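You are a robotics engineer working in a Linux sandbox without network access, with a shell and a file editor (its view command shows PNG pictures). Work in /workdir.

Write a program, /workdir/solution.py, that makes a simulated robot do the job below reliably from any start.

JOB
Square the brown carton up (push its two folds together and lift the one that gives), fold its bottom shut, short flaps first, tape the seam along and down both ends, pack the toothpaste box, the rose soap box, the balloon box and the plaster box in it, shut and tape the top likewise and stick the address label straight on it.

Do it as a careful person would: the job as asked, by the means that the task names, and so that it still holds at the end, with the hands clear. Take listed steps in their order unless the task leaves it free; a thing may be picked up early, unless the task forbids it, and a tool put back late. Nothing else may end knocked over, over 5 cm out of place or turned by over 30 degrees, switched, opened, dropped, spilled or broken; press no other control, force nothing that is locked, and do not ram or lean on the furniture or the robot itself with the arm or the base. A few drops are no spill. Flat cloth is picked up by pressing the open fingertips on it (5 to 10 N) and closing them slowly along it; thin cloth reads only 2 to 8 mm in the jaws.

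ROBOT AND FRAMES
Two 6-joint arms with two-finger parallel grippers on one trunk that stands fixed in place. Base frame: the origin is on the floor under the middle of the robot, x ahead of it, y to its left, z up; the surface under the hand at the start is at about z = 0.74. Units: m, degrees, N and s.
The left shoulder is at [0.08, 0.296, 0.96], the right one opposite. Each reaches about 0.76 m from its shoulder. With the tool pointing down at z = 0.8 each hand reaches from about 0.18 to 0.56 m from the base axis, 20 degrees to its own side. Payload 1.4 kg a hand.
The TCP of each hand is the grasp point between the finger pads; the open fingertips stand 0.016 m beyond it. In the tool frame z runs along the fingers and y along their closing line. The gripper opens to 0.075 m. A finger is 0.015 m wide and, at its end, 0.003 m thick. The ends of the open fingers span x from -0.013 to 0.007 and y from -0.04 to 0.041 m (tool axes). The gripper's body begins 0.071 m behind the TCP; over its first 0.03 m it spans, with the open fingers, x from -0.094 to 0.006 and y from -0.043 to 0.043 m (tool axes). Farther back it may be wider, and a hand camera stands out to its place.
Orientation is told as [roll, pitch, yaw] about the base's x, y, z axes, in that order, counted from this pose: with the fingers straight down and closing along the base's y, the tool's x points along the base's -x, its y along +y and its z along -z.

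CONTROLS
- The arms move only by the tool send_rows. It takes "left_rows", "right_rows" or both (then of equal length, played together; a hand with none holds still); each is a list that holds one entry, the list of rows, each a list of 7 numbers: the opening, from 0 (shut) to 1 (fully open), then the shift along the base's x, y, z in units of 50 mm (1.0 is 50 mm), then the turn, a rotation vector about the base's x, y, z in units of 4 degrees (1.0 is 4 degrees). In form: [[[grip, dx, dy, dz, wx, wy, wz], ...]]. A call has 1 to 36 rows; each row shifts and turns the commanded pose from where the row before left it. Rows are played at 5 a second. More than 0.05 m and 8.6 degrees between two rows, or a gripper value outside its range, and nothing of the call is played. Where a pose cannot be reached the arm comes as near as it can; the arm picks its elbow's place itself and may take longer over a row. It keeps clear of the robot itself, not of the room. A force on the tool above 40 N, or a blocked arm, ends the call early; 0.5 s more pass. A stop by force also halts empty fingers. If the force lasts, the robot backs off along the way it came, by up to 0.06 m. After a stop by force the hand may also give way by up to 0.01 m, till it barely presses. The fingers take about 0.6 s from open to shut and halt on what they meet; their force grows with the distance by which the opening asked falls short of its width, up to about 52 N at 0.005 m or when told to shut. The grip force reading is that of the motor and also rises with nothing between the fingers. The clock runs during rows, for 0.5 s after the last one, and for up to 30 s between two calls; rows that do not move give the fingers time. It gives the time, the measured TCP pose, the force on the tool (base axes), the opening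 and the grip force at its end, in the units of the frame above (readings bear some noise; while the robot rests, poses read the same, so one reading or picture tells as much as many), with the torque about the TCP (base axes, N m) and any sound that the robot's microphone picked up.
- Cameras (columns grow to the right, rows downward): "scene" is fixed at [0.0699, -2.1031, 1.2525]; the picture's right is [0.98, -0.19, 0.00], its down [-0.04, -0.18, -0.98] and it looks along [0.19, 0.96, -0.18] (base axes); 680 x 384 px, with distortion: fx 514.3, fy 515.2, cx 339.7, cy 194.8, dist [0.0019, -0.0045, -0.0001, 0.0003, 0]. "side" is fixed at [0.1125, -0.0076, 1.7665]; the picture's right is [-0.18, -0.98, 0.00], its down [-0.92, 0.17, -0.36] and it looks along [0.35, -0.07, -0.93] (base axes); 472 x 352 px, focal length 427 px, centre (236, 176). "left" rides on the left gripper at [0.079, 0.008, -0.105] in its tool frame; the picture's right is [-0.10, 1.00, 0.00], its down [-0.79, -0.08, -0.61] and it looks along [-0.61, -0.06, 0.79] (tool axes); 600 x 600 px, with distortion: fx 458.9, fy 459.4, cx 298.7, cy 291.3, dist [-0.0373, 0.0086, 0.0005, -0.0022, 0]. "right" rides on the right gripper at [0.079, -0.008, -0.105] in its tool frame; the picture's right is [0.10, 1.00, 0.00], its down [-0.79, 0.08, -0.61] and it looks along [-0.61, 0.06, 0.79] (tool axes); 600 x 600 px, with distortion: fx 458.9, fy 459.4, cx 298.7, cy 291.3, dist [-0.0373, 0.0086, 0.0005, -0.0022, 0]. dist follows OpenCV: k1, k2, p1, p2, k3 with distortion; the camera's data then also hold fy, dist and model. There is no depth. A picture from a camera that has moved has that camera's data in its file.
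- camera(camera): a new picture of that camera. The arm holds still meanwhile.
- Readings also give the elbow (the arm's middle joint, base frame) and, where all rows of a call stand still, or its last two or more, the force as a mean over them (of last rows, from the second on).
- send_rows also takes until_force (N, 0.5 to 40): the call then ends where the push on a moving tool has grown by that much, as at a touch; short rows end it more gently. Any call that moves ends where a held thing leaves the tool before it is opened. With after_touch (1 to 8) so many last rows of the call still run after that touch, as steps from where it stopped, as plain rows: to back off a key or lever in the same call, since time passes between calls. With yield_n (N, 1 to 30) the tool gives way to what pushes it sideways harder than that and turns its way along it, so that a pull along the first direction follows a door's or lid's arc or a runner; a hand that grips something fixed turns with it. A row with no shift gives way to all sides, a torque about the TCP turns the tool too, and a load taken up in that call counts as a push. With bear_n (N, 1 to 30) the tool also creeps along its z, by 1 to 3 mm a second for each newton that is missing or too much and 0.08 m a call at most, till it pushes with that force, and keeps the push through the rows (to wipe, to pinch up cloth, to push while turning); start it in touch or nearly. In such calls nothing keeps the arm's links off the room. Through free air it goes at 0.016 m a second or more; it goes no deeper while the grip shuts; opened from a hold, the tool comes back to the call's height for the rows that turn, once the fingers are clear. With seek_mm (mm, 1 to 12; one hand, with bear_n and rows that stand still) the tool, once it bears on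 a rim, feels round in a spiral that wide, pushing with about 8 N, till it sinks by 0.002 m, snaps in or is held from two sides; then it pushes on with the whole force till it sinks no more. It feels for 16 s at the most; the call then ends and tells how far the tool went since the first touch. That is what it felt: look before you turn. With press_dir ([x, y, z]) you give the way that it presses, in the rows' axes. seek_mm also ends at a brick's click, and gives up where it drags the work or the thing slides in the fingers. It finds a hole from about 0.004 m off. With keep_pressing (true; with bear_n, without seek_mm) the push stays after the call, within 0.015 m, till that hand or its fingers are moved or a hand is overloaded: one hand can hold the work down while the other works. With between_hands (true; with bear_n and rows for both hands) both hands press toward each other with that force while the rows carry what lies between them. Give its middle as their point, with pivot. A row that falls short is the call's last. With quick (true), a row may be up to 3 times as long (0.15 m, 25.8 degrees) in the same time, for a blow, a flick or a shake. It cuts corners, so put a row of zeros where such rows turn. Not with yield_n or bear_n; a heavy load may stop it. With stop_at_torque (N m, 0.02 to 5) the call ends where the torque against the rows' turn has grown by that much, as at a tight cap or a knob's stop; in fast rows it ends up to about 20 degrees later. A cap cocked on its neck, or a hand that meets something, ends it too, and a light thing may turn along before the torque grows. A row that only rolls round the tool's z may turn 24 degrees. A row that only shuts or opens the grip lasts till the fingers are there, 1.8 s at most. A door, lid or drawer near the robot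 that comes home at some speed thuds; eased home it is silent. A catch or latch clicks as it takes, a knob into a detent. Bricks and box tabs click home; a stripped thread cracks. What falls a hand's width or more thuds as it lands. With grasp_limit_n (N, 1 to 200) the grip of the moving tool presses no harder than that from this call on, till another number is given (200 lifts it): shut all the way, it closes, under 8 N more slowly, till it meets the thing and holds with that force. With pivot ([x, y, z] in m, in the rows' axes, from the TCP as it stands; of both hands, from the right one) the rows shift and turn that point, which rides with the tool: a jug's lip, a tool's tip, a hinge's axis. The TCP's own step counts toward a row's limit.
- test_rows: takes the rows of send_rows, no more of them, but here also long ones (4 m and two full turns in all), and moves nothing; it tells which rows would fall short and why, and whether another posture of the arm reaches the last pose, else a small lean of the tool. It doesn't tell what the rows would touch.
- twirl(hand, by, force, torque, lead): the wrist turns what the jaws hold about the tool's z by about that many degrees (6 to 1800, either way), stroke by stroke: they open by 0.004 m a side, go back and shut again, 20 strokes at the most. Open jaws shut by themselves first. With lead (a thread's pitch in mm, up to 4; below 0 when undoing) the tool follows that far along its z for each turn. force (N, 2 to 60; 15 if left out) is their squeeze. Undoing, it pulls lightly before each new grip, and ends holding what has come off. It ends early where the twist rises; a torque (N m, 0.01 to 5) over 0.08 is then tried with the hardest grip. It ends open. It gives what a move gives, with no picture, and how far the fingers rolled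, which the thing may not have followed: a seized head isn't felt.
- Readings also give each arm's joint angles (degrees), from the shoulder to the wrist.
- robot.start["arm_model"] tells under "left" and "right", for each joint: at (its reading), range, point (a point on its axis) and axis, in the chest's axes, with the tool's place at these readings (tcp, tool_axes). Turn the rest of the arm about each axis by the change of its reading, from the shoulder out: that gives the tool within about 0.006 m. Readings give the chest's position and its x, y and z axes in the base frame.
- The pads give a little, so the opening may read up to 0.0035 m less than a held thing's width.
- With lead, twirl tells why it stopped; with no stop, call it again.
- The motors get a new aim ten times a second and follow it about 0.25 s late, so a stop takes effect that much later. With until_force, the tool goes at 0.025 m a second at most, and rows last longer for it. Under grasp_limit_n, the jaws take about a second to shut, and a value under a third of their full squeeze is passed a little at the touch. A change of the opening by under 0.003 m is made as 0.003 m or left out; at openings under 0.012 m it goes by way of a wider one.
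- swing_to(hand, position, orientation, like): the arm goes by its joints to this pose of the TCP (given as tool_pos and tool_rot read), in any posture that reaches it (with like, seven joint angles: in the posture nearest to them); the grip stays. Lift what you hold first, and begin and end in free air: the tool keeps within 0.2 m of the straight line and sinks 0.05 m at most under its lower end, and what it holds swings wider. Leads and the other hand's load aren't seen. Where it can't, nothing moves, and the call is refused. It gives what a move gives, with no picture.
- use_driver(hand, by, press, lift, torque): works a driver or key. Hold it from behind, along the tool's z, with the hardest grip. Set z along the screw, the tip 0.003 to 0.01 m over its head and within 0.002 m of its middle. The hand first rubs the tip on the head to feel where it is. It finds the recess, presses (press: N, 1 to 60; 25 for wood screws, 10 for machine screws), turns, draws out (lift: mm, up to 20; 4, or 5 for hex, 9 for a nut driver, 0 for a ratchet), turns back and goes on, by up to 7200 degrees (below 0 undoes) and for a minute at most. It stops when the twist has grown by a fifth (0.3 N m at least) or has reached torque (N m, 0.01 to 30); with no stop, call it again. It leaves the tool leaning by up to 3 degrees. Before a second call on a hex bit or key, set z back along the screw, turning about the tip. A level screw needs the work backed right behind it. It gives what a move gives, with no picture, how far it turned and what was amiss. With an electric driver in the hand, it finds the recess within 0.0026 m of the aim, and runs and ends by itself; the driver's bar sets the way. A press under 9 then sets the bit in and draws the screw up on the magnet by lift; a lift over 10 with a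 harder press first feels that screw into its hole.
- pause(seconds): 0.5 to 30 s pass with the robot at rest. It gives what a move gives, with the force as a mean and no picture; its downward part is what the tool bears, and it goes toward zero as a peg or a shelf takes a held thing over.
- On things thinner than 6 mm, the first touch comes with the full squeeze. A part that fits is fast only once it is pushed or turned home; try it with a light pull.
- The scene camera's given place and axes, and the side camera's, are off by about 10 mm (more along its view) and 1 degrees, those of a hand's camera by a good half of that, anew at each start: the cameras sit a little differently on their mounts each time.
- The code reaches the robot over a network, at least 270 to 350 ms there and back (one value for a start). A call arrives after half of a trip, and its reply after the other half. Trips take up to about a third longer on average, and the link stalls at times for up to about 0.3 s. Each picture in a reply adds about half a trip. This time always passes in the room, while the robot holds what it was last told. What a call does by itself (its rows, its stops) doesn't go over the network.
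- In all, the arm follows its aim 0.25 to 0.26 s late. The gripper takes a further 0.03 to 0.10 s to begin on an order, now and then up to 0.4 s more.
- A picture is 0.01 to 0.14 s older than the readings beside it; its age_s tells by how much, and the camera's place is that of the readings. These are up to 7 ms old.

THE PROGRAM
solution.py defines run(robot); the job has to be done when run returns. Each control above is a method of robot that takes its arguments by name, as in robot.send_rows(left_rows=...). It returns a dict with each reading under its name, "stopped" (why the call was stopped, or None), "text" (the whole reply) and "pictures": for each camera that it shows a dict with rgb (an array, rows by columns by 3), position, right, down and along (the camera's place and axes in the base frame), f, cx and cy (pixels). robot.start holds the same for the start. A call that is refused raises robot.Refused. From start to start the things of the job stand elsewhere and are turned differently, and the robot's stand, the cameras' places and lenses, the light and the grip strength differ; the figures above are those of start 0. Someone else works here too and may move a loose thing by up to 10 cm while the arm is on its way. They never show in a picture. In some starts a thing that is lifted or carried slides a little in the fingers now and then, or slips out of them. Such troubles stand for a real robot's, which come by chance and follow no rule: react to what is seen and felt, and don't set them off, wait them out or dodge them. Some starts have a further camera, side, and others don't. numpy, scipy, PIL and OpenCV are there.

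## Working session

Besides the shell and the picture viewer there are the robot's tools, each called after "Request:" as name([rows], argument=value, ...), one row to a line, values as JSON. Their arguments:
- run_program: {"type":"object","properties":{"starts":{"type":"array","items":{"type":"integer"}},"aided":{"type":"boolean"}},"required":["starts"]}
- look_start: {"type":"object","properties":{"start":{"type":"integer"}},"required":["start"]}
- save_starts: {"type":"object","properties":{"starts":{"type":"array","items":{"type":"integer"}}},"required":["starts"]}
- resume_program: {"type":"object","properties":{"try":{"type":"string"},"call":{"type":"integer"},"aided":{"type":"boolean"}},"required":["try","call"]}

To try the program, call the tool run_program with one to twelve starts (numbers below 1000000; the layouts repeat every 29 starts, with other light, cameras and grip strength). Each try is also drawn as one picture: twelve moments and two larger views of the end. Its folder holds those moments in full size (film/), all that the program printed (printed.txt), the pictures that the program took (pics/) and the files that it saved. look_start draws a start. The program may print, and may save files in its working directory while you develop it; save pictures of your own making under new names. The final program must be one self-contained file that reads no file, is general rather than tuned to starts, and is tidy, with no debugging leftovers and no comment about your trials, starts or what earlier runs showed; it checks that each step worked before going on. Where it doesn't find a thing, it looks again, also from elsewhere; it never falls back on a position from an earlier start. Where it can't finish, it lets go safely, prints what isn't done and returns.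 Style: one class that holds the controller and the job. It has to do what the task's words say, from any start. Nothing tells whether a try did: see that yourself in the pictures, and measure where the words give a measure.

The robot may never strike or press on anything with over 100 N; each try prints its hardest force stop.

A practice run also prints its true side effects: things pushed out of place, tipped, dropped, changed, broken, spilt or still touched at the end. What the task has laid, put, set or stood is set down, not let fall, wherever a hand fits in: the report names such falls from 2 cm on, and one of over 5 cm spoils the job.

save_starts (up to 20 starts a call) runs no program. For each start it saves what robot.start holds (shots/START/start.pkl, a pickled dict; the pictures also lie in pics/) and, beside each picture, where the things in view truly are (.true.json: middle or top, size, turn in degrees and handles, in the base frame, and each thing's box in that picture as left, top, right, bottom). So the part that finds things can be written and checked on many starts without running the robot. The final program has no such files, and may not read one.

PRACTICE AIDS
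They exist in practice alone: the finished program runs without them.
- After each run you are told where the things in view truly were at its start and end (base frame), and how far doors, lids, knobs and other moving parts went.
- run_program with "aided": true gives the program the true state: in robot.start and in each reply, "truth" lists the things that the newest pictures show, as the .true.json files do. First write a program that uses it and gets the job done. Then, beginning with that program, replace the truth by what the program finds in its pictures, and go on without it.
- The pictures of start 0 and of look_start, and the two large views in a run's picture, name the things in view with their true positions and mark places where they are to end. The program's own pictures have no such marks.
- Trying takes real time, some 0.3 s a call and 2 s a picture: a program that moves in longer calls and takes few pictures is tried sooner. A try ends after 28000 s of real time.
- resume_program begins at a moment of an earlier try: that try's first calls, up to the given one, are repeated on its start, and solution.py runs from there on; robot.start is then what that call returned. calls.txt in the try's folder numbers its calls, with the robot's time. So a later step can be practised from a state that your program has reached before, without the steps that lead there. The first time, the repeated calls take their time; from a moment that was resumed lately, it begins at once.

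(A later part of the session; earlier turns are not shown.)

```bash
cd /workdir; cat src/p6*.py src/p8*.py
```

```text
    # ---------------------------------------------------------------- shutting and taping

    def fold_flaps(self):
        """Folds the upper flaps in. The right hand bridges both short ones till the far flap leans over them."""
        self.see_carton()
        if self.carton.upper[2] < 30:
            self.shift(self.bench, seen=True)
        K, leaning = self.carton_frame(), self.carton.upper[0]

        def short(h, angle, push=4, lean=None, lift=0.0):
            tip, _, normal = self.flap(2 - HANDS[h], angle, np.interp(angle, (-25, 0, 90), (0.065, 0.06, 0.052)), 0.005)
            out, lean = HANDS[h] * Y, lean or np.interp(angle, (0, 60, 90, 135), (45, 42, 36, 28))
            T = tip_at(tip + (0.03, 0, lift), 0.3 * X - sin(lean) * out - cos(lean) * Z, x=out)
            return self.pushing(h, K, T, -normal * np.interp(angle, (-5, 10), (0, push)))

        def bridge(y, z):
            return K @ pose((-0.008, y, 0.049 + z)) @ turn(Y, -10) @ tip_at((0, 0, 0), sin(37) * Y - cos(37) * Z, x=Y)

        def pinch(angle, push=0, back=0.0):
            tip, along, _ = self.flap(0, angle, 0.055)
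            T = tip_at(tip + 0.086 * Y, -cos(62) * along - sin(62) * Y, x=Y) @ pose(-back * Z)
            return self.pushing('left', K, T, -push * (Z + 0.3 * X))

        def near(angle, y, radius=0.07, push=None, lift=0.0):
            tip, _, normal = self.flap(2, angle, radius, 0.004)
            push = np.interp(angle, (-5, 10, 90), (0, 0.3, 0.42)) / radius if push is None else push
            return self.pushing('right', K, tip_at(tip + (0, y, lift), 0.3 * X + sin(33) * Y - cos(33) * Z, x=Y), -push * normal)

        def far(angle, roll, width, push=7.5, back=0, radius=0.06, y=0.086):
            (tip, _, normal), (_, up, side) = self.flap(0, angle, radius, 0.003), self.flap(0, roll, 0)
            T = tip_at(tip + y * Y - width / 2 * side, -cos(58) * up - sin(58) * Y, x=Y)
            return self.pushing('left', K, T, -push * normal - back * X), width / JAW

        def fold_three():
            self.bring(**{h: (short(h, -25, lift=0.06), 0) for h in HANDS})
            self.confirm('carton', *HANDS)
            self.move(**{h: [short(h, a) for a in (-20, 0, 20, 40, 60, 80, 100, 115, 130)] for h in HANDS}, speed=0.012, spin=5)
            self.wait(5)
            self.note('at', 'shorts', 'flap')
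            self.move([short('left', 115, 2), short('left', 102, 2, 50)],
                      [short('right', *at) for at in ((115, 2), (102, 1), (75, 0), (45, 0))]
                      + [pose(K[:3, :3] @ (0, -0.03, 0.07)) @ short('right', 45, 0)], speed=0.012)
            self.carton.upper[1::2] = 102, 78
            self.travel('right', bridge(-0.04, 0.13))
            self.move(right=[bridge(0.03, 0.09), bridge(0.046, 0.06)])
            self.move(right=[bridge(0.046, 0.03), bridge(0.052, -0.012)], speed=0.01)
            self.note('at', 'bridge', 'flap')
            self.move([pose(K[:3, :3] @ (0, y, z)) @ short('left', 95, 0, 50) for y, z in ((0, 0.004), (0.025, 0.02), (0.08, 0.065))]
                      + [(pinch(leaning, back=0.07), 0.65), pinch(leaning)], speed=0.02)
            if not self.grip('left', 0.0035, 20):
                raise RuntimeError('the far flap was missed')
            self.move([pinch(max(a, leaning), push) for a, push in ((0, 6), (15, 8), (32, 7), (47, 7))], speed=0.008, spin=4)
            self.note('at', 'lean', 'flap')
            self.move(right=[bridge(0.035, 0.02), bridge(-0.03, 0.115), near(-22, 0, lift=0.05), near(-22, 0.04), near(-3, 0.05)], speed=0.02)
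            self.move([far(49, 42, 0.012), far(53, 20, 0.025), far(58, 5, 0.032)], near(5, 0.06), speed=0.008, spin=4)
            self.move(3 * [far(58, 5, 0.032, back=1)] + [far(58, 5, 0.032)],
                      [near(20, 0.06), near(35, 0.06), near(50, 0.05), near(65, 0.03, 0.065), near(78, 0.01, 0.06), near(90, -0.01, 0.055, 10)],
                      speed=0.008)

        if self.carton.upper[2] < 30:
            fold_three()
            self.move(right=near(90, -0.01, 0.055, 24), speed=0.008)
        else:
            behind = lambda angle, push=0, y=0.06: far(angle, 0, 0, push, radius=0.07, y=y)
            self.bring(left=behind(leaning - 25, y=0.16), right=(near(30, -0.02, lift=0.05), 0))
            self.confirm('carton', *HANDS)
            self.move(right=[near(35, -0.02), near(55, -0.02, 0.065), near(78, -0.02, 0.06), near(90, -0.02, 0.055, 24)], speed=0.01)
            self.move([behind(leaning - 25), *(behind(a, 6) for a in np.linspace(leaning, 62, 4))], speed=0.01)
            self.move(far(62, 0, 0.03))
        self.note('at', 'near', 'flap')
        self.move([far(68, 0, 0.045, radius=0.068), far(80, 0, 0.056, radius=0.066), far(90, 0, 0.056, 16)], speed=0.008, spin=4)
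        self.note('at', 'far', 'flap')
        tips = [self.over_top(self.fingertip(h)) for h in HANDS]
        shut = tips[0][0] < 0.016 and max(tip[2] for tip in tips) < 0.012
        self.move(right=[near(90, -0.01, 0.055, 0), near(90, -0.08, 0.055, 0, 0.08)])
        self.move([self.straddle(0.1, 0.02, lean=55), self.straddle(0.1, 0.09, lean=45)], speed=0.015)
        self.carton.upper[:] = 53 if shut else 25, 87, 53, 87
        self.see_carton()
        if self.carton.upper[::2].min() < 38:
            raise RuntimeError('the flaps do not shut')

    def over_top(self, point):
        """Where a point lies, counted from the middle of the shut carton's top."""
        return apply(inverse(self.carton_frame()), point) - TOP * Z

    @staticmethod
    def astride(y, z, lean, toward):
        """A hand over the seam, in the carton's frame, leaning toward a bearing."""
        back = level(toward)
        return tip_at((0, y, TOP + z), -cos(lean) * Z - sin(lean) * back, x=back)

    def straddle(self, y, z, push=0, lean=40, swing=0, roll=0, width=0.07):
        """The left hand's goal with one open finger on each long flap."""
        T = self.astride(y, z, lean, 90 + swing) @ turn(Z, roll)
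        return self.pushing('left', self.carton_frame(), T, -push * Z), width / JAW

    def gun_hand(self, y, z, pitch, push=0 * Z, trim=0 * Z):
        """The right hand's aim for the gun's roller to be over or beside the seam, with the gun pitched back from upright."""
        seat = self.held['right'].pose
        gun = aimed(trim + (0, y, TOP + z), -X, x=-sin(pitch) * Y - cos(pitch) * Z) @ pose(-ROLLER)
        return self.pushing('right', self.carton_frame(), gun @ inverse(seat), push, apply(seat, ROLLER))

    def sight_gun(self, points, **angles):
        """Finds the carton and the gun in one picture of these points on the carton, so that the errors of the arms cancel."""
        band = block(pose((0.094, -0.045, 0.029)) @ turn(Z, -10), (0.118, 0.02, 0.05))
        (_, roll), handle, _ = self.parts('tape gun', np.eye(4))
        tape, views = [('orange', np.array([band, *roll])), handle], []
        for _ in range(4):
            views.append(self.look('left', apply(self.carton_frame(), points + TOP * Z), views, **angles))
            self.check_hold('right')
            bare = without(views[-1], self.solid('tape gun', self.tool('right') @ self.held['right'].pose))
            agreeing, T, _ = self.refine([bare], 'carton', self.places['carton'], self.carton)
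            if agreeing and close_to(T, self.places['carton'], 0.03, 6) and self.gauge('right', views[-1], tape):
                self.places['carton'] = T
                return
        raise RuntimeError('the carton is not to be seen at the tape gun')

    def cross_arms(self):
        """Chooses the gun's pitch on the left wall and the left hand's hold on the top that keep the arms apart."""
        def arm(h, aims, opening=None):
            true = [self.bulk(h, self.reachable(h, T), opening) for T in aims]
            read = [moved(inverse(self.bases[h]), self.body(h, self.joints(h, self.bases[h] @ self.command(h, T)), opening)) for T in aims]
            room = min(0.055, 0.03 + self.margin(h, *aims) / 400)
            if h == 'left':
                room = min(room, 0.045 + clearance(true[0][10:] - (0, 0, 0.04, 0), self.solid('carton')))
            return SimpleNamespace(room=room, true=np.vstack(true), read=np.vstack(read))

        def room(pair):
            gun, hold = guns[pair[0]], holds[pair[1]]
            return min(gun.room, hold.room, gap(gun.true, hold.true), gap(gun.read, hold.read) - 0.003)
        guns = {pitch: arm('right', [self.gun_hand(0.15, -0.017, pitch), self.gun_hand(0.16, -0.058, pitch - 10)]) for pitch in (78, 82, 86)}
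        holds = {(y, *way): arm('left', [self.straddle(y, z, push, *way)[0] for z, push in ((0.04, 0), (0, 25))], 0.5)
                 for y, *way in grid((0, 0.025), (30, 40, 48, 55), (30, 45, 60), (0, -20, 15, 30))}
        best = max(itertools.product(guns, holds), key=room)
        self.note('cross', best, room(best))
        return best

    def lay_strip(self):
        """Lays tape up the right wall, along the seam and down the left wall."""
        trim = np.zeros(3)

        def roll(*legs, push=0 * Z, speed=0.007, bearing_on=None):
            self.move(right=[self.gun_hand(*leg, push * (k or len(legs) == 1), trim) for k, leg in enumerate(legs)], speed=speed, spin=5)
            self.check_hold('right')
            miss = self.over_top(apply(self.tool('right') @ self.held['right'].pose, ROLLER)) - (0, *legs[-1][:2])
            trim[0] -= 0.7 * miss[0]
            if bearing_on:
                trim[bearing_on] = np.clip(miss[bearing_on], -0.025, 0.025)
            self.note('roll', legs[-1], miss)
            return miss

        self.travel('right', self.gun_hand(-0.19, 0.04, -3))
        self.sight_gun(np.vstack([grid((-0.09, 0, 0.09), (-0.12, -0.06, 0), [0]), grid([0], (-0.28, -0.2), (0.05, 0.12, 0.19))]),
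                       slope=(25, 55), toward=(-115, -65))
        self.travel('left', *self.straddle(-0.03, 0.09))
        self.move([self.straddle(-0.03, 0.05)])
        self.move([self.straddle(-0.03, 0.035, 6), self.straddle(-0.03, 0, 15), self.straddle(-0.03, 0, 22)], speed=0.008)
        if self.over_top(self.fingertip('left'))[2] > 0.012:
            raise RuntimeError('the flaps do not lie flat')
        self.carton.upper[:] = 90
        pitch, (y, *way) = self.cross_arms()
        roll((-0.17, 0.02, -3), (-0.16, -0.05, -3), speed=0.02)
        roll(*2 * [(-WALL, -0.05, -3)], push=7 * Y, bearing_on=1)
        roll((-WALL, -0.006, -3), push=7 * Y)
        roll((-0.14, -0.004, -3), (-0.13, 0.03, 0), (-0.112, 0.028, 3))
        roll(*2 * [(-0.112, 0.012, 3)], push=-8 * Z, bearing_on=2)
        roll((-0.07, 0.012, 3), push=Y - 9 * Z)
        roll((-0.07, 0.012, 3), push=-15 * Z)
        self.move([self.straddle(-0.03, 0), self.straddle(0.02, 0.03), self.straddle(0.2, 0.06, lean=50)], speed=0.02)
        self.retire('left')
        for along, back, push in ((-0.035, 20, 14), (0, 40, 10), (0.045, 55, 8), (0.09, 68, 8)):
            roll((along, 0.012, back), push=Y - push * Z, bearing_on=2)
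        roll((0.145, 0.012, 68), push=Y - 7 * Z)
        roll((0.15, -0.012, pitch))
        self.sight_gun(grid((-0.09, 0, 0.09), (0.05, 0.12, 0.28), (0, 0.07)), slope=(50, 90))
        self.travel('left', *self.straddle(y, 0.04, 0, *way, 0.038))
        self.move([self.straddle(y, z, push, *way, 0.038) for z, push in ((0.02, 0), (0, 5), (0, 25))], speed=0.012)
        trim[1:] = 0
        for depth in (0.017, 0.023, 0.029):
            for along in (0.148, 0.142):
                trim[1:] -= 0.7 * roll((along, -depth, pitch))[1:]
            if roll(*2 * [(WALL, -depth, pitch)], push=-7 * Y)[2] < 0.012:
                break
            roll((0.16, -depth, pitch))
        trim[2] -= 0.7 * roll((WALL, -0.036, pitch - 4), push=-7 * Y)[2]
        roll((WALL, -0.06, pitch - 10), push=-7 * Y)
        roll((0.16, -0.05, pitch - 10))
        self.move([self.straddle(y, z, 0, *way, 0.038) for z in (0, 0.04)])
        self.retire('left')
        roll((0.19, 0, 60), (0.19, 0.1, 45), speed=0.03)

    def tape_shows(self, h, depth):
        """Whether a hand sees tape, orange or glaring, on its half of the seam and this far down its end of the carton."""
        K, side = self.carton_frame(), HANDS[h]
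        line = [(0, side * y, TOP) for y in np.arange(0.01, 0.12, 0.02)] + [(0, side * 0.1235, TOP - z) for z in (0.016, 0.034, depth)]
        points = apply(K, np.array(line)[:, None] + np.outer((-0.012, -0.008, 0.008, 0.012, -0.05, -0.042, 0.042, 0.05), X))
        taped, views = False, []
        for _ in range(2):
            views.append(view := self.look(h, points[:, 4:].reshape(-1, 3), views, (35, 55), bearing(-side * K[:, 1]) + np.array([-40, 40])))
            colours = np.log(sample(view.rgb, project(view, apply(inverse(view.camera), points))) + 4)
            contrast = np.median(colours[:, :4] - colours[:, 4:], 1)
            taped |= np.maximum(contrast @ (2, 0, -1), length(contrast)) > 0.25
            self.note('tape', h, np.maximum(contrast @ (2, 0, -1), length(contrast)))
            if taped.all():
                return True
        return False

    def tape_seam(self):
        for strips in range(3):
            self.carry_gun(self.parking)
            self.see_carton()
            if self.carton.upper.min() > 80 and all(self.tape_shows(h, 0.054 if strips == 1 else 0.034) for h in HANDS):
                return
            if strips < 2:
                self.shift(self.taping, 0.02, 4.5, seen=True)
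                self.take('tape gun', lambda: self.grips('tape gun', ['right'])[1])
                self.lay_strip()
                self.put('right', self.parking)
        raise RuntimeError('the tape does not take')

    # ---------------------------------------------------------------- the label

    def label_spot(self):
        return self.carton_frame() @ pose((-0.038, 0, TOP))

    def laying(self, droop, z=0.0):
        """The frame of the fingers' nip on the label when this droops by an angle to where its free end belongs."""
        return self.label_spot() @ pose((0, 0.104 * cos(droop) - 0.057, 0.104 * sin(droop) + z)) @ turn(Z, -90)

    def dab(self, y, z, push=0, x=0.0):
        """The right hand's aim over a point of the label's place."""
        return self.pushing('right', self.label_spot(), tip_at((x, y, z), sin(25) * Y - cos(25) * Z, x=-Y), -push * Z)

    def peel_label(self):
        """The left hand nips the end of the label that overhangs the feeder, and the right one sees that it has come off."""
        self.shift(self.finishing, 0.02, 10)
        self.find('label', 'left', 'right')
        blocks, nip = self.obstacles('label'), lambda back: self.places['label'] @ pose((-0.047 - back, 0, FEEDER_TOP))
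        frames = np.array([nip(0), nip(0.04), self.laying(42), self.laying(6, 0.006)])
        H = max((turn(Y, tilt) @ turn(Z, swing) @ tip_at((0, 0, 0), X, x=side * Y)
                 for swing, tilt, side in grid((0, 15, -15, 30, -30), (30, 35, 25, 40), (1, -1))),
                key=lambda H: min(0.006, self.ease('left', frames @ H, blocks, 0.3)))
        self.bring(left=(raised(nip(0.05) @ H, 0.04), 0.35))
        self.confirm('label', 'left')
        self.move([nip(0.04) @ H, nip(0.015) @ H], speed=0.01)
        self.move(pose(0.7 * step(self.tool('left'), nip(0.015) @ H)[0]) @ nip(0) @ H, speed=0.006)
        self.set_jaws('left', 0, grasp_limit_n=15)
        self.move(raised(nip(0) @ H, 0.06), speed=0.008)
        self.move(raised(nip(0) @ H, 0.14), speed=0.015)
        self.held['left'] = label = SimpleNamespace(name='label', pose=inverse(H) @ turn(Y, 42) @ pose(0.047 * X), grip=H, width=-1, weight=0,
                                                    balls=balls_at(spots([block(np.eye(4), LABEL)], 0.03), 0.015), origin=None)
        self.bring(left=(self.laying(42, 0.05) @ H, 0))
        points, views = spots([block(self.tool('left') @ label.pose, LABEL)], 0.015, 0.7), []
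        for _ in range(3):
            views.append(self.look('right', points, views))
            if evidence(views[-1], 'white', points[None]).mean() > 0.3:
                return
        self.held['left'] = None
        raise RuntimeError('the label is not in the fingers')

    def lay_label(self):
        """The left hand lays the label beside the seam, and lets go when the right one holds its free end down."""
        if not self.held['left']:
            return
        H, along = self.held['left'].grip, self.label_spot()[:3, 1]
        self.travel('left', self.laying(42, 0.05) @ H)
        self.travel('right', self.dab(-0.14, 0.1), 0)
        self.move([self.laying(droop) @ H for droop in (42, 30, 20, 10, 6)], speed=0.008)
        self.move(right=self.dab(-0.045, 0.03))
        self.move(right=[self.dab(-0.045, 0), self.dab(-0.045, 0, 5)], speed=0.008)
        self.set_jaws('left', 0.16)
        self.held['left'] = None
        self.move(pose(0.04 * along) @ self.laying(6, 0.005) @ H, speed=0.006)
        self.move(pose(0.07 * along) @ self.laying(6, 0.06) @ H)
        self.move(right=[self.dab(-0.045, 0), self.dab(-0.045, 0.03)], speed=0.01)

    def press_label(self):
        """The right hand dabs the label down and sees how it lies."""
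        self.retire('left')
        self.travel('right', self.dab(0, 0.03), 0)
        self.move(right=[self.dab(y, z, push, x) for x, y in ((0, 0), (0.02, 0.042), (-0.02, 0.042))
                         for z, push in ((0.015, 0), (0, 0), (0, 6), (0, 0), (0.015, 0))] + [self.dab(0.042, 0.08)], speed=0.01)
        label = lambda x: np.array([block(self.label_spot() @ pose((*x[:2], 0)) @ turn(Z, 90 + x[2]), LABEL)])
        view = self.look('right', spots(label((0, 0, 0)), 0.03), slope=(60, 90))
        x, _, agreeing = fit([view], lambda x: (view.camera[None], [('white', label(x))]), (0.02, 0.02, 10), (40, 20, 10, 5, 3))
        self.note('stuck', x, agreeing)
        if agreeing < 20 or abs(x[2]) > 10:
            raise RuntimeError('the label does not lie straight on the carton')

    # ---------------------------------------------------------------- the job

    def back_off(self, h):
        """Takes a hand a little away from whatever it touches, as far as the other arm leaves room."""
        now, others = self.tool(h), self.bulk(self.other(h))
        room = lambda T: gap(self.bulk(h, self.reachable(h, T)), others)
        ways = [raised(now @ pose(-back * Z), up) for back, up in ((0.02, 0.05), (0, 0.035), (0.03, 0), (0, 0))]
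        self.go(h, [now, next(T for T in ways if room(T) >= min(0.05, room(now) - 0.001))], speed=0.015)
        self.rebase(h)

    def recover(self):
        """Backs both hands off, sets down what they still hold and looks for what has fallen."""
        self.wait(1)
        for h, held in self.held.items():
            if held and not self.holds(h):
                T = self.tool(h) @ held.pose
                self.places[held.name], self.held[h] = on_table(*T[:2, 3], bearing(T[:, 0])), None
                self.fallen.add(held.name)
        for h in HANDS:
            if not self.held[h] and self.width(h) > 0.001:
                self.set_jaws(h, min(1.0, self.width(h) / JAW + 0.2))
            self.succeeds(f'back the {h} hand off', lambda: self.back_off(h))
        self.retire(*(h for h in HANDS if not self.held[h]))
        for h, held in self.held.items():
            if held and held.origin is not None:
                self.put(h, held.origin)
                self.retire(h)
        for name in list(self.fallen):
            self.find(name, *HANDS)

    def succeeds(self, what, action):
        try:
            action()
        except (RuntimeError, self.robot.Refused) as trouble:
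            print(f'Trying to {what}: {trouble}.')
            return False
        return True

    def attempt(self, what, action):
        """Whether an action succeeds in a few tries."""
        for _ in range(4):
            if self.succeeds(what, action):
                return True
            for _ in range(3):
                if self.succeeds('get the hands clear', self.recover):
                    break
        return False

    def steps(self):
        return [('find the things', self.survey), ('make room', self.make_room),
                ('square the carton up', self.square_up), ('stand it on end', self.stand_up),
                ('fold the bottom shut', self.fold_flaps), ('tape the bottom', self.tape_seam),
                ('turn the carton over', self.turn_over),
                *((f'pack the {name}', lambda name=name: self.pack(name)) for name in BOXES),
                ('fold the top shut', self.fold_flaps), ('tape the top', self.tape_seam),
                ('peel the label off', self.peel_label), ('lay it on the carton', self.lay_label), ('press it down', self.press_label),
                ('put the tape gun back', lambda: self.carry_gun(self.gun_home)), ('take the hands away', lambda: self.retire(*HANDS))]

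    def work(self):
        steps = self.steps()
        while steps and self.attempt(*steps[0]):
            steps.pop(0)
        print('Not done: ' + ', '.join(what for what, _ in steps) + '.' if steps else 'The job is done.')
```

```bash
cd /workdir; cat src/p4*.py src/p7*.py
```

```text
    # ---------------------------------------------------------------- taking and putting

    def grips(self, name, hands=('right', 'left'), tilts=(0,)):
        """The ways (hand, its pose in the thing's frame, opening) to take a box across its width or the gun by its handle."""
        form = self.forms[name]
        if name in BOXES:
            tip, width = max(0.007, form[2] - 0.019) * Z, form[1] + 0.022
            holds = grid(sorted(range(-30, 46, 5), key=abs), (0, -0.018, 0.018), (0, 180))
        else:
            tip, width = (-0.052, HANDLE[1] * cos(form), 0.006), 0.049
            holds = ((30, 0, 180), (0, 0, 0), (45, 0, 180), (15, 0, 0), (-15, 0, 0), (27, 0, 0))
        return [(h, pose(tip + abs(tilt) / 2500 * Z) @ turn(Z, way) @ turn(X, tilt, 0.015 * Z) @ pose(off * X) @ turn(Y, lean)
                 @ tip_at((0, 0, 0), -Z, x=X), min(1.0, width / JAW + abs(tilt) / 80))
                for tilt in tilts for lean, off, way in holds for h in hands]

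    def pick_ease(self, name, grip, T=None):
        """How well a thing can be taken with a grip, where it is or at T; a grip that has failed there counts for less."""
        h, H, opening = grip
        T = (self.places[name] if T is None else T) @ H
        failures = sum(close_to(T, other, 0.012, 18) for other in self.misses)
        return min(0.012, self.ease(h, [T, raised(T, 0.05)], self.obstacles(name), opening)) - 0.006 * failures

    def take(self, name, plan, squeeze=None):
        """Grips a thing in the way that plan() gives and lifts it. Returns the hand."""
        width, force, weight = (self.forms[name][1], 9, 0.5) if name in BOXES else (0.022, 200, 4.7)
        for _ in range(6):
            h, H, opening = plan()
            expected = self.places[name]
            self.bring(**{h: (raised(expected @ H, 0.06), opening)})
            view = self.snap(h)
            if not (name in BOXES and self.spot([view], name) or self.still_there([view], name)):
                self.find(name, h, self.other(h))
            elif close_to(expected, self.places[name], 0.012, 8):
                T, balls = self.places[name] @ H, balls_at(spots(self.solid(name, np.eye(4)), 0.03, 0.9), 0.004)
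                self.go(h, raised(T, 0.04))
                if self.feel(h, T, 10) < 0.008 and self.grip(h, width, squeeze or force):
                    seat = inverse(self.tool(h)) @ self.places.pop(name)
                    self.held[h] = SimpleNamespace(name=name, pose=turn(X, -wrap(bearing(seat[1:3, 1]), 180)) @ seat,
                                                   width=self.width(h), weight=weight, balls=balls, origin=T @ inverse(H))
                    self.go(h, raised(T, 0.06), speed=0.015)
                    self.check_hold(h)
                    return h
                self.misses.append(T)
                self.set_jaws(h, opening)
                self.go(h, raised(T, 0.06))
        raise RuntimeError(f'the {name} cannot be gripped')

    def holds(self, h):
        return self.held[h] is not None and self.width(h) > 0.6 * self.held[h].width

    def check_hold(self, h):
        if not self.holds(h):
            raise RuntimeError(f'the {self.held[h].name} has slipped out')

    def put(self, h, T, above=0.06):
        """Sets what a hand holds down at T, coming straight from above, and lets go of it."""
        held = self.held[h]
        goal = T @ inverse(held.pose)
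        self.bring(**{h: (raised(goal, above), 0)})
        self.check_hold(h)
        way = [raised(goal, z) for z in np.linspace(above, 0.02, 5)]
        self.go(h, way[1:], speed=0.015)
        trim = pose(step(self.tool(h), raised(goal, 0.02))[0] * (0.7, 0.7, 1))
        self.feel(h, trim @ raised(goal, -0.002), 5)
        self.places[held.name], self.held[h] = T, None
        self.set_jaws(h, min(1.0, (held.width + 0.011) / JAW))
        self.go(h, way[::-1], speed=0.02)

    def stow(self, name, wanted, reserved=NOWHERE):
        """Sets a thing down outside the reserved room, where it is easily taken again with one of the wanted grips."""
        chosen = SimpleNamespace()

        def plan():
            start, picks = self.places[name], []
            for h in HANDS:
                rated = [(min(0.008, self.pick_ease(name, grip)), grip) for grip in self.grips(name, [h], (0, -20, 20))]
                picks += [pick for pick in sorted(rated, key=lambda entry: -entry[0])[:4] if pick[0] > -0.02]
            places = grid(np.arange(0.25, 0.7, 0.025), np.arange(-0.625, 0.65, 0.025), range(0, 360, 30))
            places = sorted(((0.3 * min(room, 0.03) - 0.006 * length(T[:3, 3] - start[:3, 3]), T) for room, T in
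                             self.free_places(name, places, reserved, self.obstacles(name)) if room > 0.008), key=lambda e: -e[0])
            reaches = lambda T, grips: any(self.margin(h, T @ H) > 3 for h, H, _ in grips)
            places = (entry for entry in places if reaches(entry[1], wanted) and reaches(entry[1], (grip for _, grip in picks)))
            rated = []
            for worth, T in itertools.islice(places, 300):
                worth += max(self.pick_ease(name, grip, T) for grip in wanted)
                rated += [(worth + 2 * ease + self.pick_ease(name, grip, T), grip, T) for ease, grip in picks]
            if not rated:
                raise RuntimeError(f'there is no way to set the {name} aside')
            _, grip, chosen.place = max(rated, key=lambda entry: entry[0])
            return grip
        self.put(self.take(name, plan), chosen.place)

    def carry_gun(self, goal):
        """Brings the gun to a place unless it lies there, by way of another one where no grip suits both ends."""
        name, stowed = 'tape gun', False
        ease = lambda grip: min(0.008, self.pick_ease(name, grip), self.pick_ease(name, grip, goal))
        plan = lambda: max(self.grips(name), key=ease)
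        for tries in range(6):
            start = self.find(name, 'right', 'left')
            if self.forms[name]:
                self.turn_gun_over()
            elif close_to(start, goal, 0.02 + 0.003 * tries, 10 + tries):
                return
            elif stowed or ease(plan()) > -0.004:
                self.put(self.take(name, plan), goal)
            else:
                self.stow(name, sorted(self.grips(name), key=lambda grip: -self.pick_ease(name, grip, goal))[:2])
                stowed = True
        raise RuntimeError('the tape gun cannot be put in its place')

    def turn_gun_over(self):
        """Lifts the gun by its handle's end, so lightly that it swings in the fingers, and lays it down on its other side."""
        name, end, nose = 'tape gun', HANDLE - 0.047 * X, np.array([0.155, 0, 0.01])
        hand = lambda way, lean: turn(Y, lean) @ turn(Z, way) @ DOWN
        grips = [(h, pose((end[0], -end[1], 0.02)) @ hand(way, lean), 0.65) for lean in (0, 20, -20) for way in (0, 180) for h in HANDS]
        plan = lambda: max(grips, key=lambda grip: min(0.005, self.pick_ease(name, grip)))
        if self.pick_ease(name, plan()) < 0:
            self.stow(name, grips[:4])
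        h = self.take(name, plan, 16)
        held, upright = self.held[h], aimed(self.aim[h][:3, 3], -Z, x=self.aim[h][:3, 0])
        inward = unit((SHOULDERS[h] - upright[:3, 3]) * (1, 1, 0))
        top = max((pose(0.23 * Z + back * inward) @ upright @ turn(Y, lean) for back, lean in grid((0, 0.05, 0.1), (0, 15, -15, 30, -30))),
                  key=lambda T: min(2, self.margin(h, T)))
        self.go(h, [raised(self.aim[h], 0.06), top], speed=0.015)
        self.set_jaws(h, 0, grasp_limit_n=200)
        self.check_hold(h)
        held.pose = inverse(top) @ pose(top[:3, 3], held.origin[:3, :3]) @ turn(Z, 180) @ turn(Y, 102) @ pose(-end)
        held.balls = balls_at(spots(self.solid(name, np.eye(4), 0), 0.03, 0.9), 0.02)
        blocks, way, rated = self.obstacles(), 180 * (held.origin[:3, 0] @ upright[:3, 0] < 0), []
        for steep, lean in grid((68, 52), (0, -25)):
            ends = turn(Y, steep) @ inverse(held.pose), hand(way, lean)
            arc = np.array([pose(apply(turn(Y, steep * (1 - k), nose), end), blend(*ends, k)[:3, :3]) for k in np.linspace(0, 1, 6)])
            places = [place for place in grid(np.arange(0.3, 0.66, 0.04), HANDS[h] * np.arange(0, 0.61, 0.04), range(0, 360, 20))
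                      if self.margin(h, *(on_table(*place) @ arc[::5])) > 0]
            rated += [(min(room, 0.02, 0.01 + self.ease(h, T @ arc, blocks, 0.6)), T, arc)
                      for room, T in self.free_places(name, places, NOWHERE, blocks) if room > 0.005]
        if not rated:
            raise RuntimeError('there is no room to turn the tape gun over')
        _, place, arc = max(rated, key=lambda entry: entry[0])
        held.origin = place
        self.travel(h, raised(place @ arc[0], 0.04))
        self.feel(h, raised(place @ arc[0], -0.02), 4)
        self.set_jaws(h, 0, grasp_limit_n=12)
        self.note('at', 'on its nose', 'gun')
        self.go(h, list(place @ arc[1:]), speed=0.012)
        self.places[name], self.forms[name], self.held[h] = place, 0, None
        self.set_jaws(h, 0.65)
        self.go(h, raised(self.aim[h], 0.08))
        self.fallen.add(name)

    # ---------------------------------------------------------------- making room

    def choose_places(self):
        """Chooses where the carton is to lie for squaring, and where to stand for each later step."""
        near, fixed = self.table.near, self.obstacles('carton', 'tape gun', *BOXES)
        self.gun_home, self.bench = self.places['tape gun'], on_table(max(0.455, near + 0.105), -0.11, -2)
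        self.taping = on_table(self.bench[0, 3] + 0.005, -0.12, 5)
        self.packing = on_table(max(0.4, near + 0.075), -0.03, 0)

        def for_squaring(T):
            hands = self.squaring_hands(T)
            return min(0.02, clearance(balls_at(spots(self.solid('carton', T), 0.05), 0), fixed),
                       *(self.ease(h, poses, fixed, 0) for h, poses in hands.items())) - 0.05 * abs(T[0, 3] - 0.45) - 0.02 * abs(T[1, 3] + 0.05)
        self.squaring = max((on_table(x, y, 0) for x, y in grid(max(0.41, near + 0.09) + np.arange(0, 0.05, 0.02),
                                                                np.arange(-0.15, 0, 0.02))), key=for_squaring)
        self.landing = max((self.packing @ on_table(*place) @ pose(-TABLE * Z) for place in
                            grid((0, 0.02, 0.04), (0, -0.03, -0.06), (0, 5, 10, 15, 20))),
                           key=lambda T: min(0.015, *(self.ease(h, poses, fixed, 1) for h, poses in self.landing_hands(T).items()))
                           - 0.0001 * bearing(T[:, 0]) - 0.02 * length(T[:3, 3] - self.packing[:3, 3]))
        shut = SimpleNamespace(lying=False, shear=0, upper=np.full(4, 90), lower=np.full(4, 90))
        gun = np.vstack([balls_at(spots(self.solid('tape gun'), 0.03), 0),
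                         self.body('right', self.reachable('right', self.gun_home @ self.grips('tape gun')[0][1]), 0.65)])
        self.finishing = max((pose((x, y, 0)) @ self.taping for y, x in grid((0, 0.04, 0.08, 0.12), (0, -0.03))),
                             key=lambda T: min(0.035, clearance(gun, self.parts('carton', T, shut)[0][1])))

    def reserved(self):
        """Balls that fill the room which the carton and the hands will need close to the table."""
        flat = [blend(self.places['carton'], self.squaring, k) for k in (0, 0.5, 1)]
        floors = [block(T, (0.27, 0.41, 0.002)) for T in flat] + [block(self.squaring, (0.27, 0.26, 0.002), -0.05 * Y)]
        floors += [block(T, (0.2, 0.27, 0.002)) for T in (self.bench, self.taping, self.packing, self.landing, self.finishing)]
        arms = [self.body(h, self.reachable(h, T), 0.9 * (k == 1 and h == 'left'))
                for k, hands in enumerate((self.squaring_hands(self.squaring), self.landing_hands(self.landing)))
                for h, poses in hands.items() for T in poses]
        balls = np.vstack([balls_at(spots(floors, 0.03) + 0.01 * Z, 0), *arms])
        return balls[balls[:, 2] - balls[:, 3] < TABLE + 0.09]

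    def support(self, points):
        """How far the points stay from the table's edges."""
        table = self.table
        return min((points[:, 0] - table.near).min(), (points[:, 1] - table.right).min(), (table.left - points[:, 1]).min())

    def free_places(self, name, places, balls, blocks):
        """The places for a thing, with the room that it has there, best first."""
        shape = self.solid(name, np.eye(4), None if name in BOXES else 0)
        points = spots(shape, 0.04)
        feet = points[points[:, 0] > -0.01] if name == 'tape gun' else 0.8 * points
        for T in (on_table(*place) for place in places):
            room = self.support(apply(T, feet)) + 0.005
            if room > 0 and (room := min(room, clearance(balls, T @ shape))) > 0:
                yield min(room, clearance(balls_at(apply(T, points), 0), blocks)), T

    def choose_parking(self):
        """Chooses a place for the gun that is out of the way, and where it can be taken both for carrying and for taping."""
        fixed, grips = self.obstacles('carton', 'tape gun', *BOXES), [H for _, H, _ in self.grips('tape gun', ['right'])[:2]]
        places = [place for place in grid(np.arange(0.3, 0.66, 0.02), np.arange(-0.62, -0.3, 0.02), range(40, 111, 10))
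                  if self.margin('right', *(raised(on_table(*place) @ H, z) for H in grips for z in (0, 0.05))) > 3]
        rated = [(min(room, 0.03, 1.5 * self.ease('right', [T @ H for H in grips], fixed, 0.65)), T)
                 for room, T in self.free_places('tape gun', places, self.reserved(), fixed)]
        if not rated:
            raise RuntimeError('there is no room to lay the tape gun aside')
        self.parking = max(rated, key=lambda entry: entry[0])[1]

    def make_room(self):
        """Moves the gun and any box that is in the way of the work aside."""
        if self.parking is None:
            self.choose_places()
            self.choose_parking()
        hands = [self.body(h, self.reachable(h, self.parking @ H), opening) for h, H, opening in self.grips('tape gun', ['right'])[:2]]
        reserved = np.vstack([self.reserved(), *hands, balls_at(spots(self.solid('tape gun', self.parking, 0), 0.03), 0.005)])
        for name in BOXES:
            if clearance(reserved, self.solid(name)) < 0.01:
                self.stow(name, self.grips(name, ['right' if SEATS[name][1] > 0 else 'left'])[:2], reserved)
        self.carry_gun(self.parking)

    # ---------------------------------------------------------------- turning over and packing

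    @staticmethod
    def at_ends(T, height, angle, tilt=0, off=0.0):
        """The hands on the short walls of the carton, over T and turned over by an angle: the left is the crank, the right the pivot."""
        K = raised(T, height) @ turn(X, tilt) @ turn(Y, angle)
        crank, pivot = K @ tip_at((0, 0.1235 + off, -0.018), -Y, x=X) @ turn(Z, -10), apply(K, (0, -0.1235 - off, -0.018))
        return {'left': turn(T[:3, 0], 7 - tilt, apply(crank, TIP * Z) + 0.03 * Z) @ crank,
                'right': tip_at(pivot, T[:3, :3] @ (cos(10) * level(50) - sin(10) * Z), x=-T[:3, 0])}

    def landing_hands(self, T):
        return {h: [self.at_ends(T, height, 180, off=off)[h] for height, off in ((0.0525, 0), (0.0525, 0.02), (0.2, 0.05))] for h in HANDS}

    def turn_over(self):
        """Lifts the carton between both hands, turns it about its long axis and sets it down on its taped bottom."""
        start = self.see_carton()
        way = [(start, 0.136, 0, 0), (start, 0.156, 0, 0)]
        way += [(blend(start, self.landing, a / 180), np.interp(a, (0, 30, 90, 150, 180), (0.175, 0.2, 0.195, 0.16, 0.12)), a, 7)
                for a in range(0, 181, 15)]
        way += [(self.landing, 0.0775, 180, 0), (self.landing, 0.0525, 180, 0)]

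        def goals(stages, push=0, off=0.0):
            return {h: [(self.pushing(h, np.eye(4), self.at_ends(*stage, off)[h], push * (Z / 30 - HANDS[h] * stage[0][:3, 1])), 0.9 * (h == 'left'))
                        for stage in stages] for h in HANDS}
        self.bring(**{h: goal for h, (goal,) in goals([(start, 0.2, 0, 0)], off=0.04).items()})
        self.confirm('carton', *HANDS)
        self.move(**goals(way[:1], off=0.025))
        self.move(**goals(way[:1]), speed=0.006)
        self.move(**goals(way[:1], 15), speed=0.006)
        self.note('at', 'squeeze', 'inside')
        if abs((self.fingertip('left') - self.fingertip('right')) @ start[:3, 1] - 0.247) > 0.015:
            raise RuntimeError('the carton is not between the hands')
        self.move(**goals(way[1:3], 15), speed=0.01, spin=5)
        self.move(**goals(way[3:-2], 15), speed=0.015, spin=6)
        self.move(**goals(way[-2:-1], 15), speed=0.01)
        self.move(**goals(way[-1:], 15), speed=0.004)
        self.note('at', 'down', 'inside')
        self.places['carton'], self.carton.shear = self.landing, self.carton.shear * -1
        self.carton.upper, self.carton.lower = np.zeros(4), np.full(4, 90.0)
        self.move(**goals(way[-1:]), speed=0.008)
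        self.move(**goals(way[-1:], off=0.02), speed=0.008)
        self.move(**goals([(self.landing, 0.2, 180, 0)], off=0.05))
        self.see_carton()

    def seat(self, name, h, H):
        """The best way to set a box, held like this, in its place in the carton: how easy it is, and the box's pose."""
        (x, y), (long, wide, high), K = SEATS[name], self.forms[name], self.carton_frame()
        walls, options = self.solid('carton'), []
        z = max([0] + [self.forms[other][2] + 0.001 for other in self.packed if name == 'balloon box'])
        for way, roll, nod in grid((90, -90), (0, 7, 14), (0, -10, 10, -20, 20)):
            middle = (x, y, z - 0.044 + (high + wide * sin(roll) + long * abs(sin(nod))) / 2)
            T = K @ pose(middle) @ turn(Y, -roll * np.sign(x)) @ turn(Z, way) @ turn(Y, nod) @ pose(-high / 2 * Z)
            if self.margin(h, T @ H, raised(T @ H, 0.12)) > 0:
                ease = self.ease(h, [T @ H, raised(T @ H, 0.04)], walls, (wide + 0.01) / JAW)
                options.append((min(ease, 0.01) - 0.0002 * abs(nod) - 0.0001 * roll, T))
        return max(options, key=lambda option: option[0], default=(-1, None))

    def packing_grip(self, name):
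        """How well the best grip suits both a box where it lies and its place in the carton, and that grip."""
        picks = [(self.pick_ease(name, grip), grip) for grip in self.grips(name)]
        rated = [(min(ease + 0.004, self.seat(name, *grip[:2])[0]), grip) for ease, grip in picks if ease > -0.02]
        return max(rated, key=lambda entry: entry[0], default=(-1, picks[0][1]))

    def pack(self, name):
        if name not in self.packed:
            self.shift(self.packing)
            if self.packing_grip(name)[0] < -0.003:
                if (np.abs(self.over_top(self.places[name][:3, 3])[:2]) < (0.085, 0.12)).all():
                    self.packed[name] = self.places.pop(name)
                    return
                self.stow(name, sorted(self.grips(name)[:60], key=lambda grip: -self.seat(name, *grip[:2])[0])[:6])
            h = self.take(name, lambda: self.packing_grip(name)[1])
            self.gauge(h, self.snap(h), self.parts(name, np.eye(4)))
            for looked_again in (False, True):
                T = self.seat(name, h, inverse(self.held[h].pose))[1]
                if T is None:
                    raise RuntimeError(f'the {name} cannot be set into the carton as it is held')
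                above = TABLE + 0.205 - T[2, 3]
                self.bring(**{h: (raised(T @ inverse(self.held[h].pose), above), 0)})
                if looked_again or self.still_there([self.snap(h)], 'carton'):
                    break
                self.retire(h)
                self.see_carton()
            self.put(h, T, above)
            self.packed[name] = self.places.pop(name)
        inside = np.array([block(self.carton_frame(), (0.16, 0.23, 0.09))])
        views = []
        for h in HANDS:
            views.append(self.look(h, spots(self.solid(name, self.packed[name]), 0.03), views, (70, 90)))
            if (views[-1].masks[BOXES[name][0]] & covered(views[-1], inside)).sum() > 300:
                return
        self.places[name] = on_table(*self.packed.pop(name)[:2, 3], 0)
        self.fallen.add(name)
        raise RuntimeError(f'the {name} is not in the carton')
```

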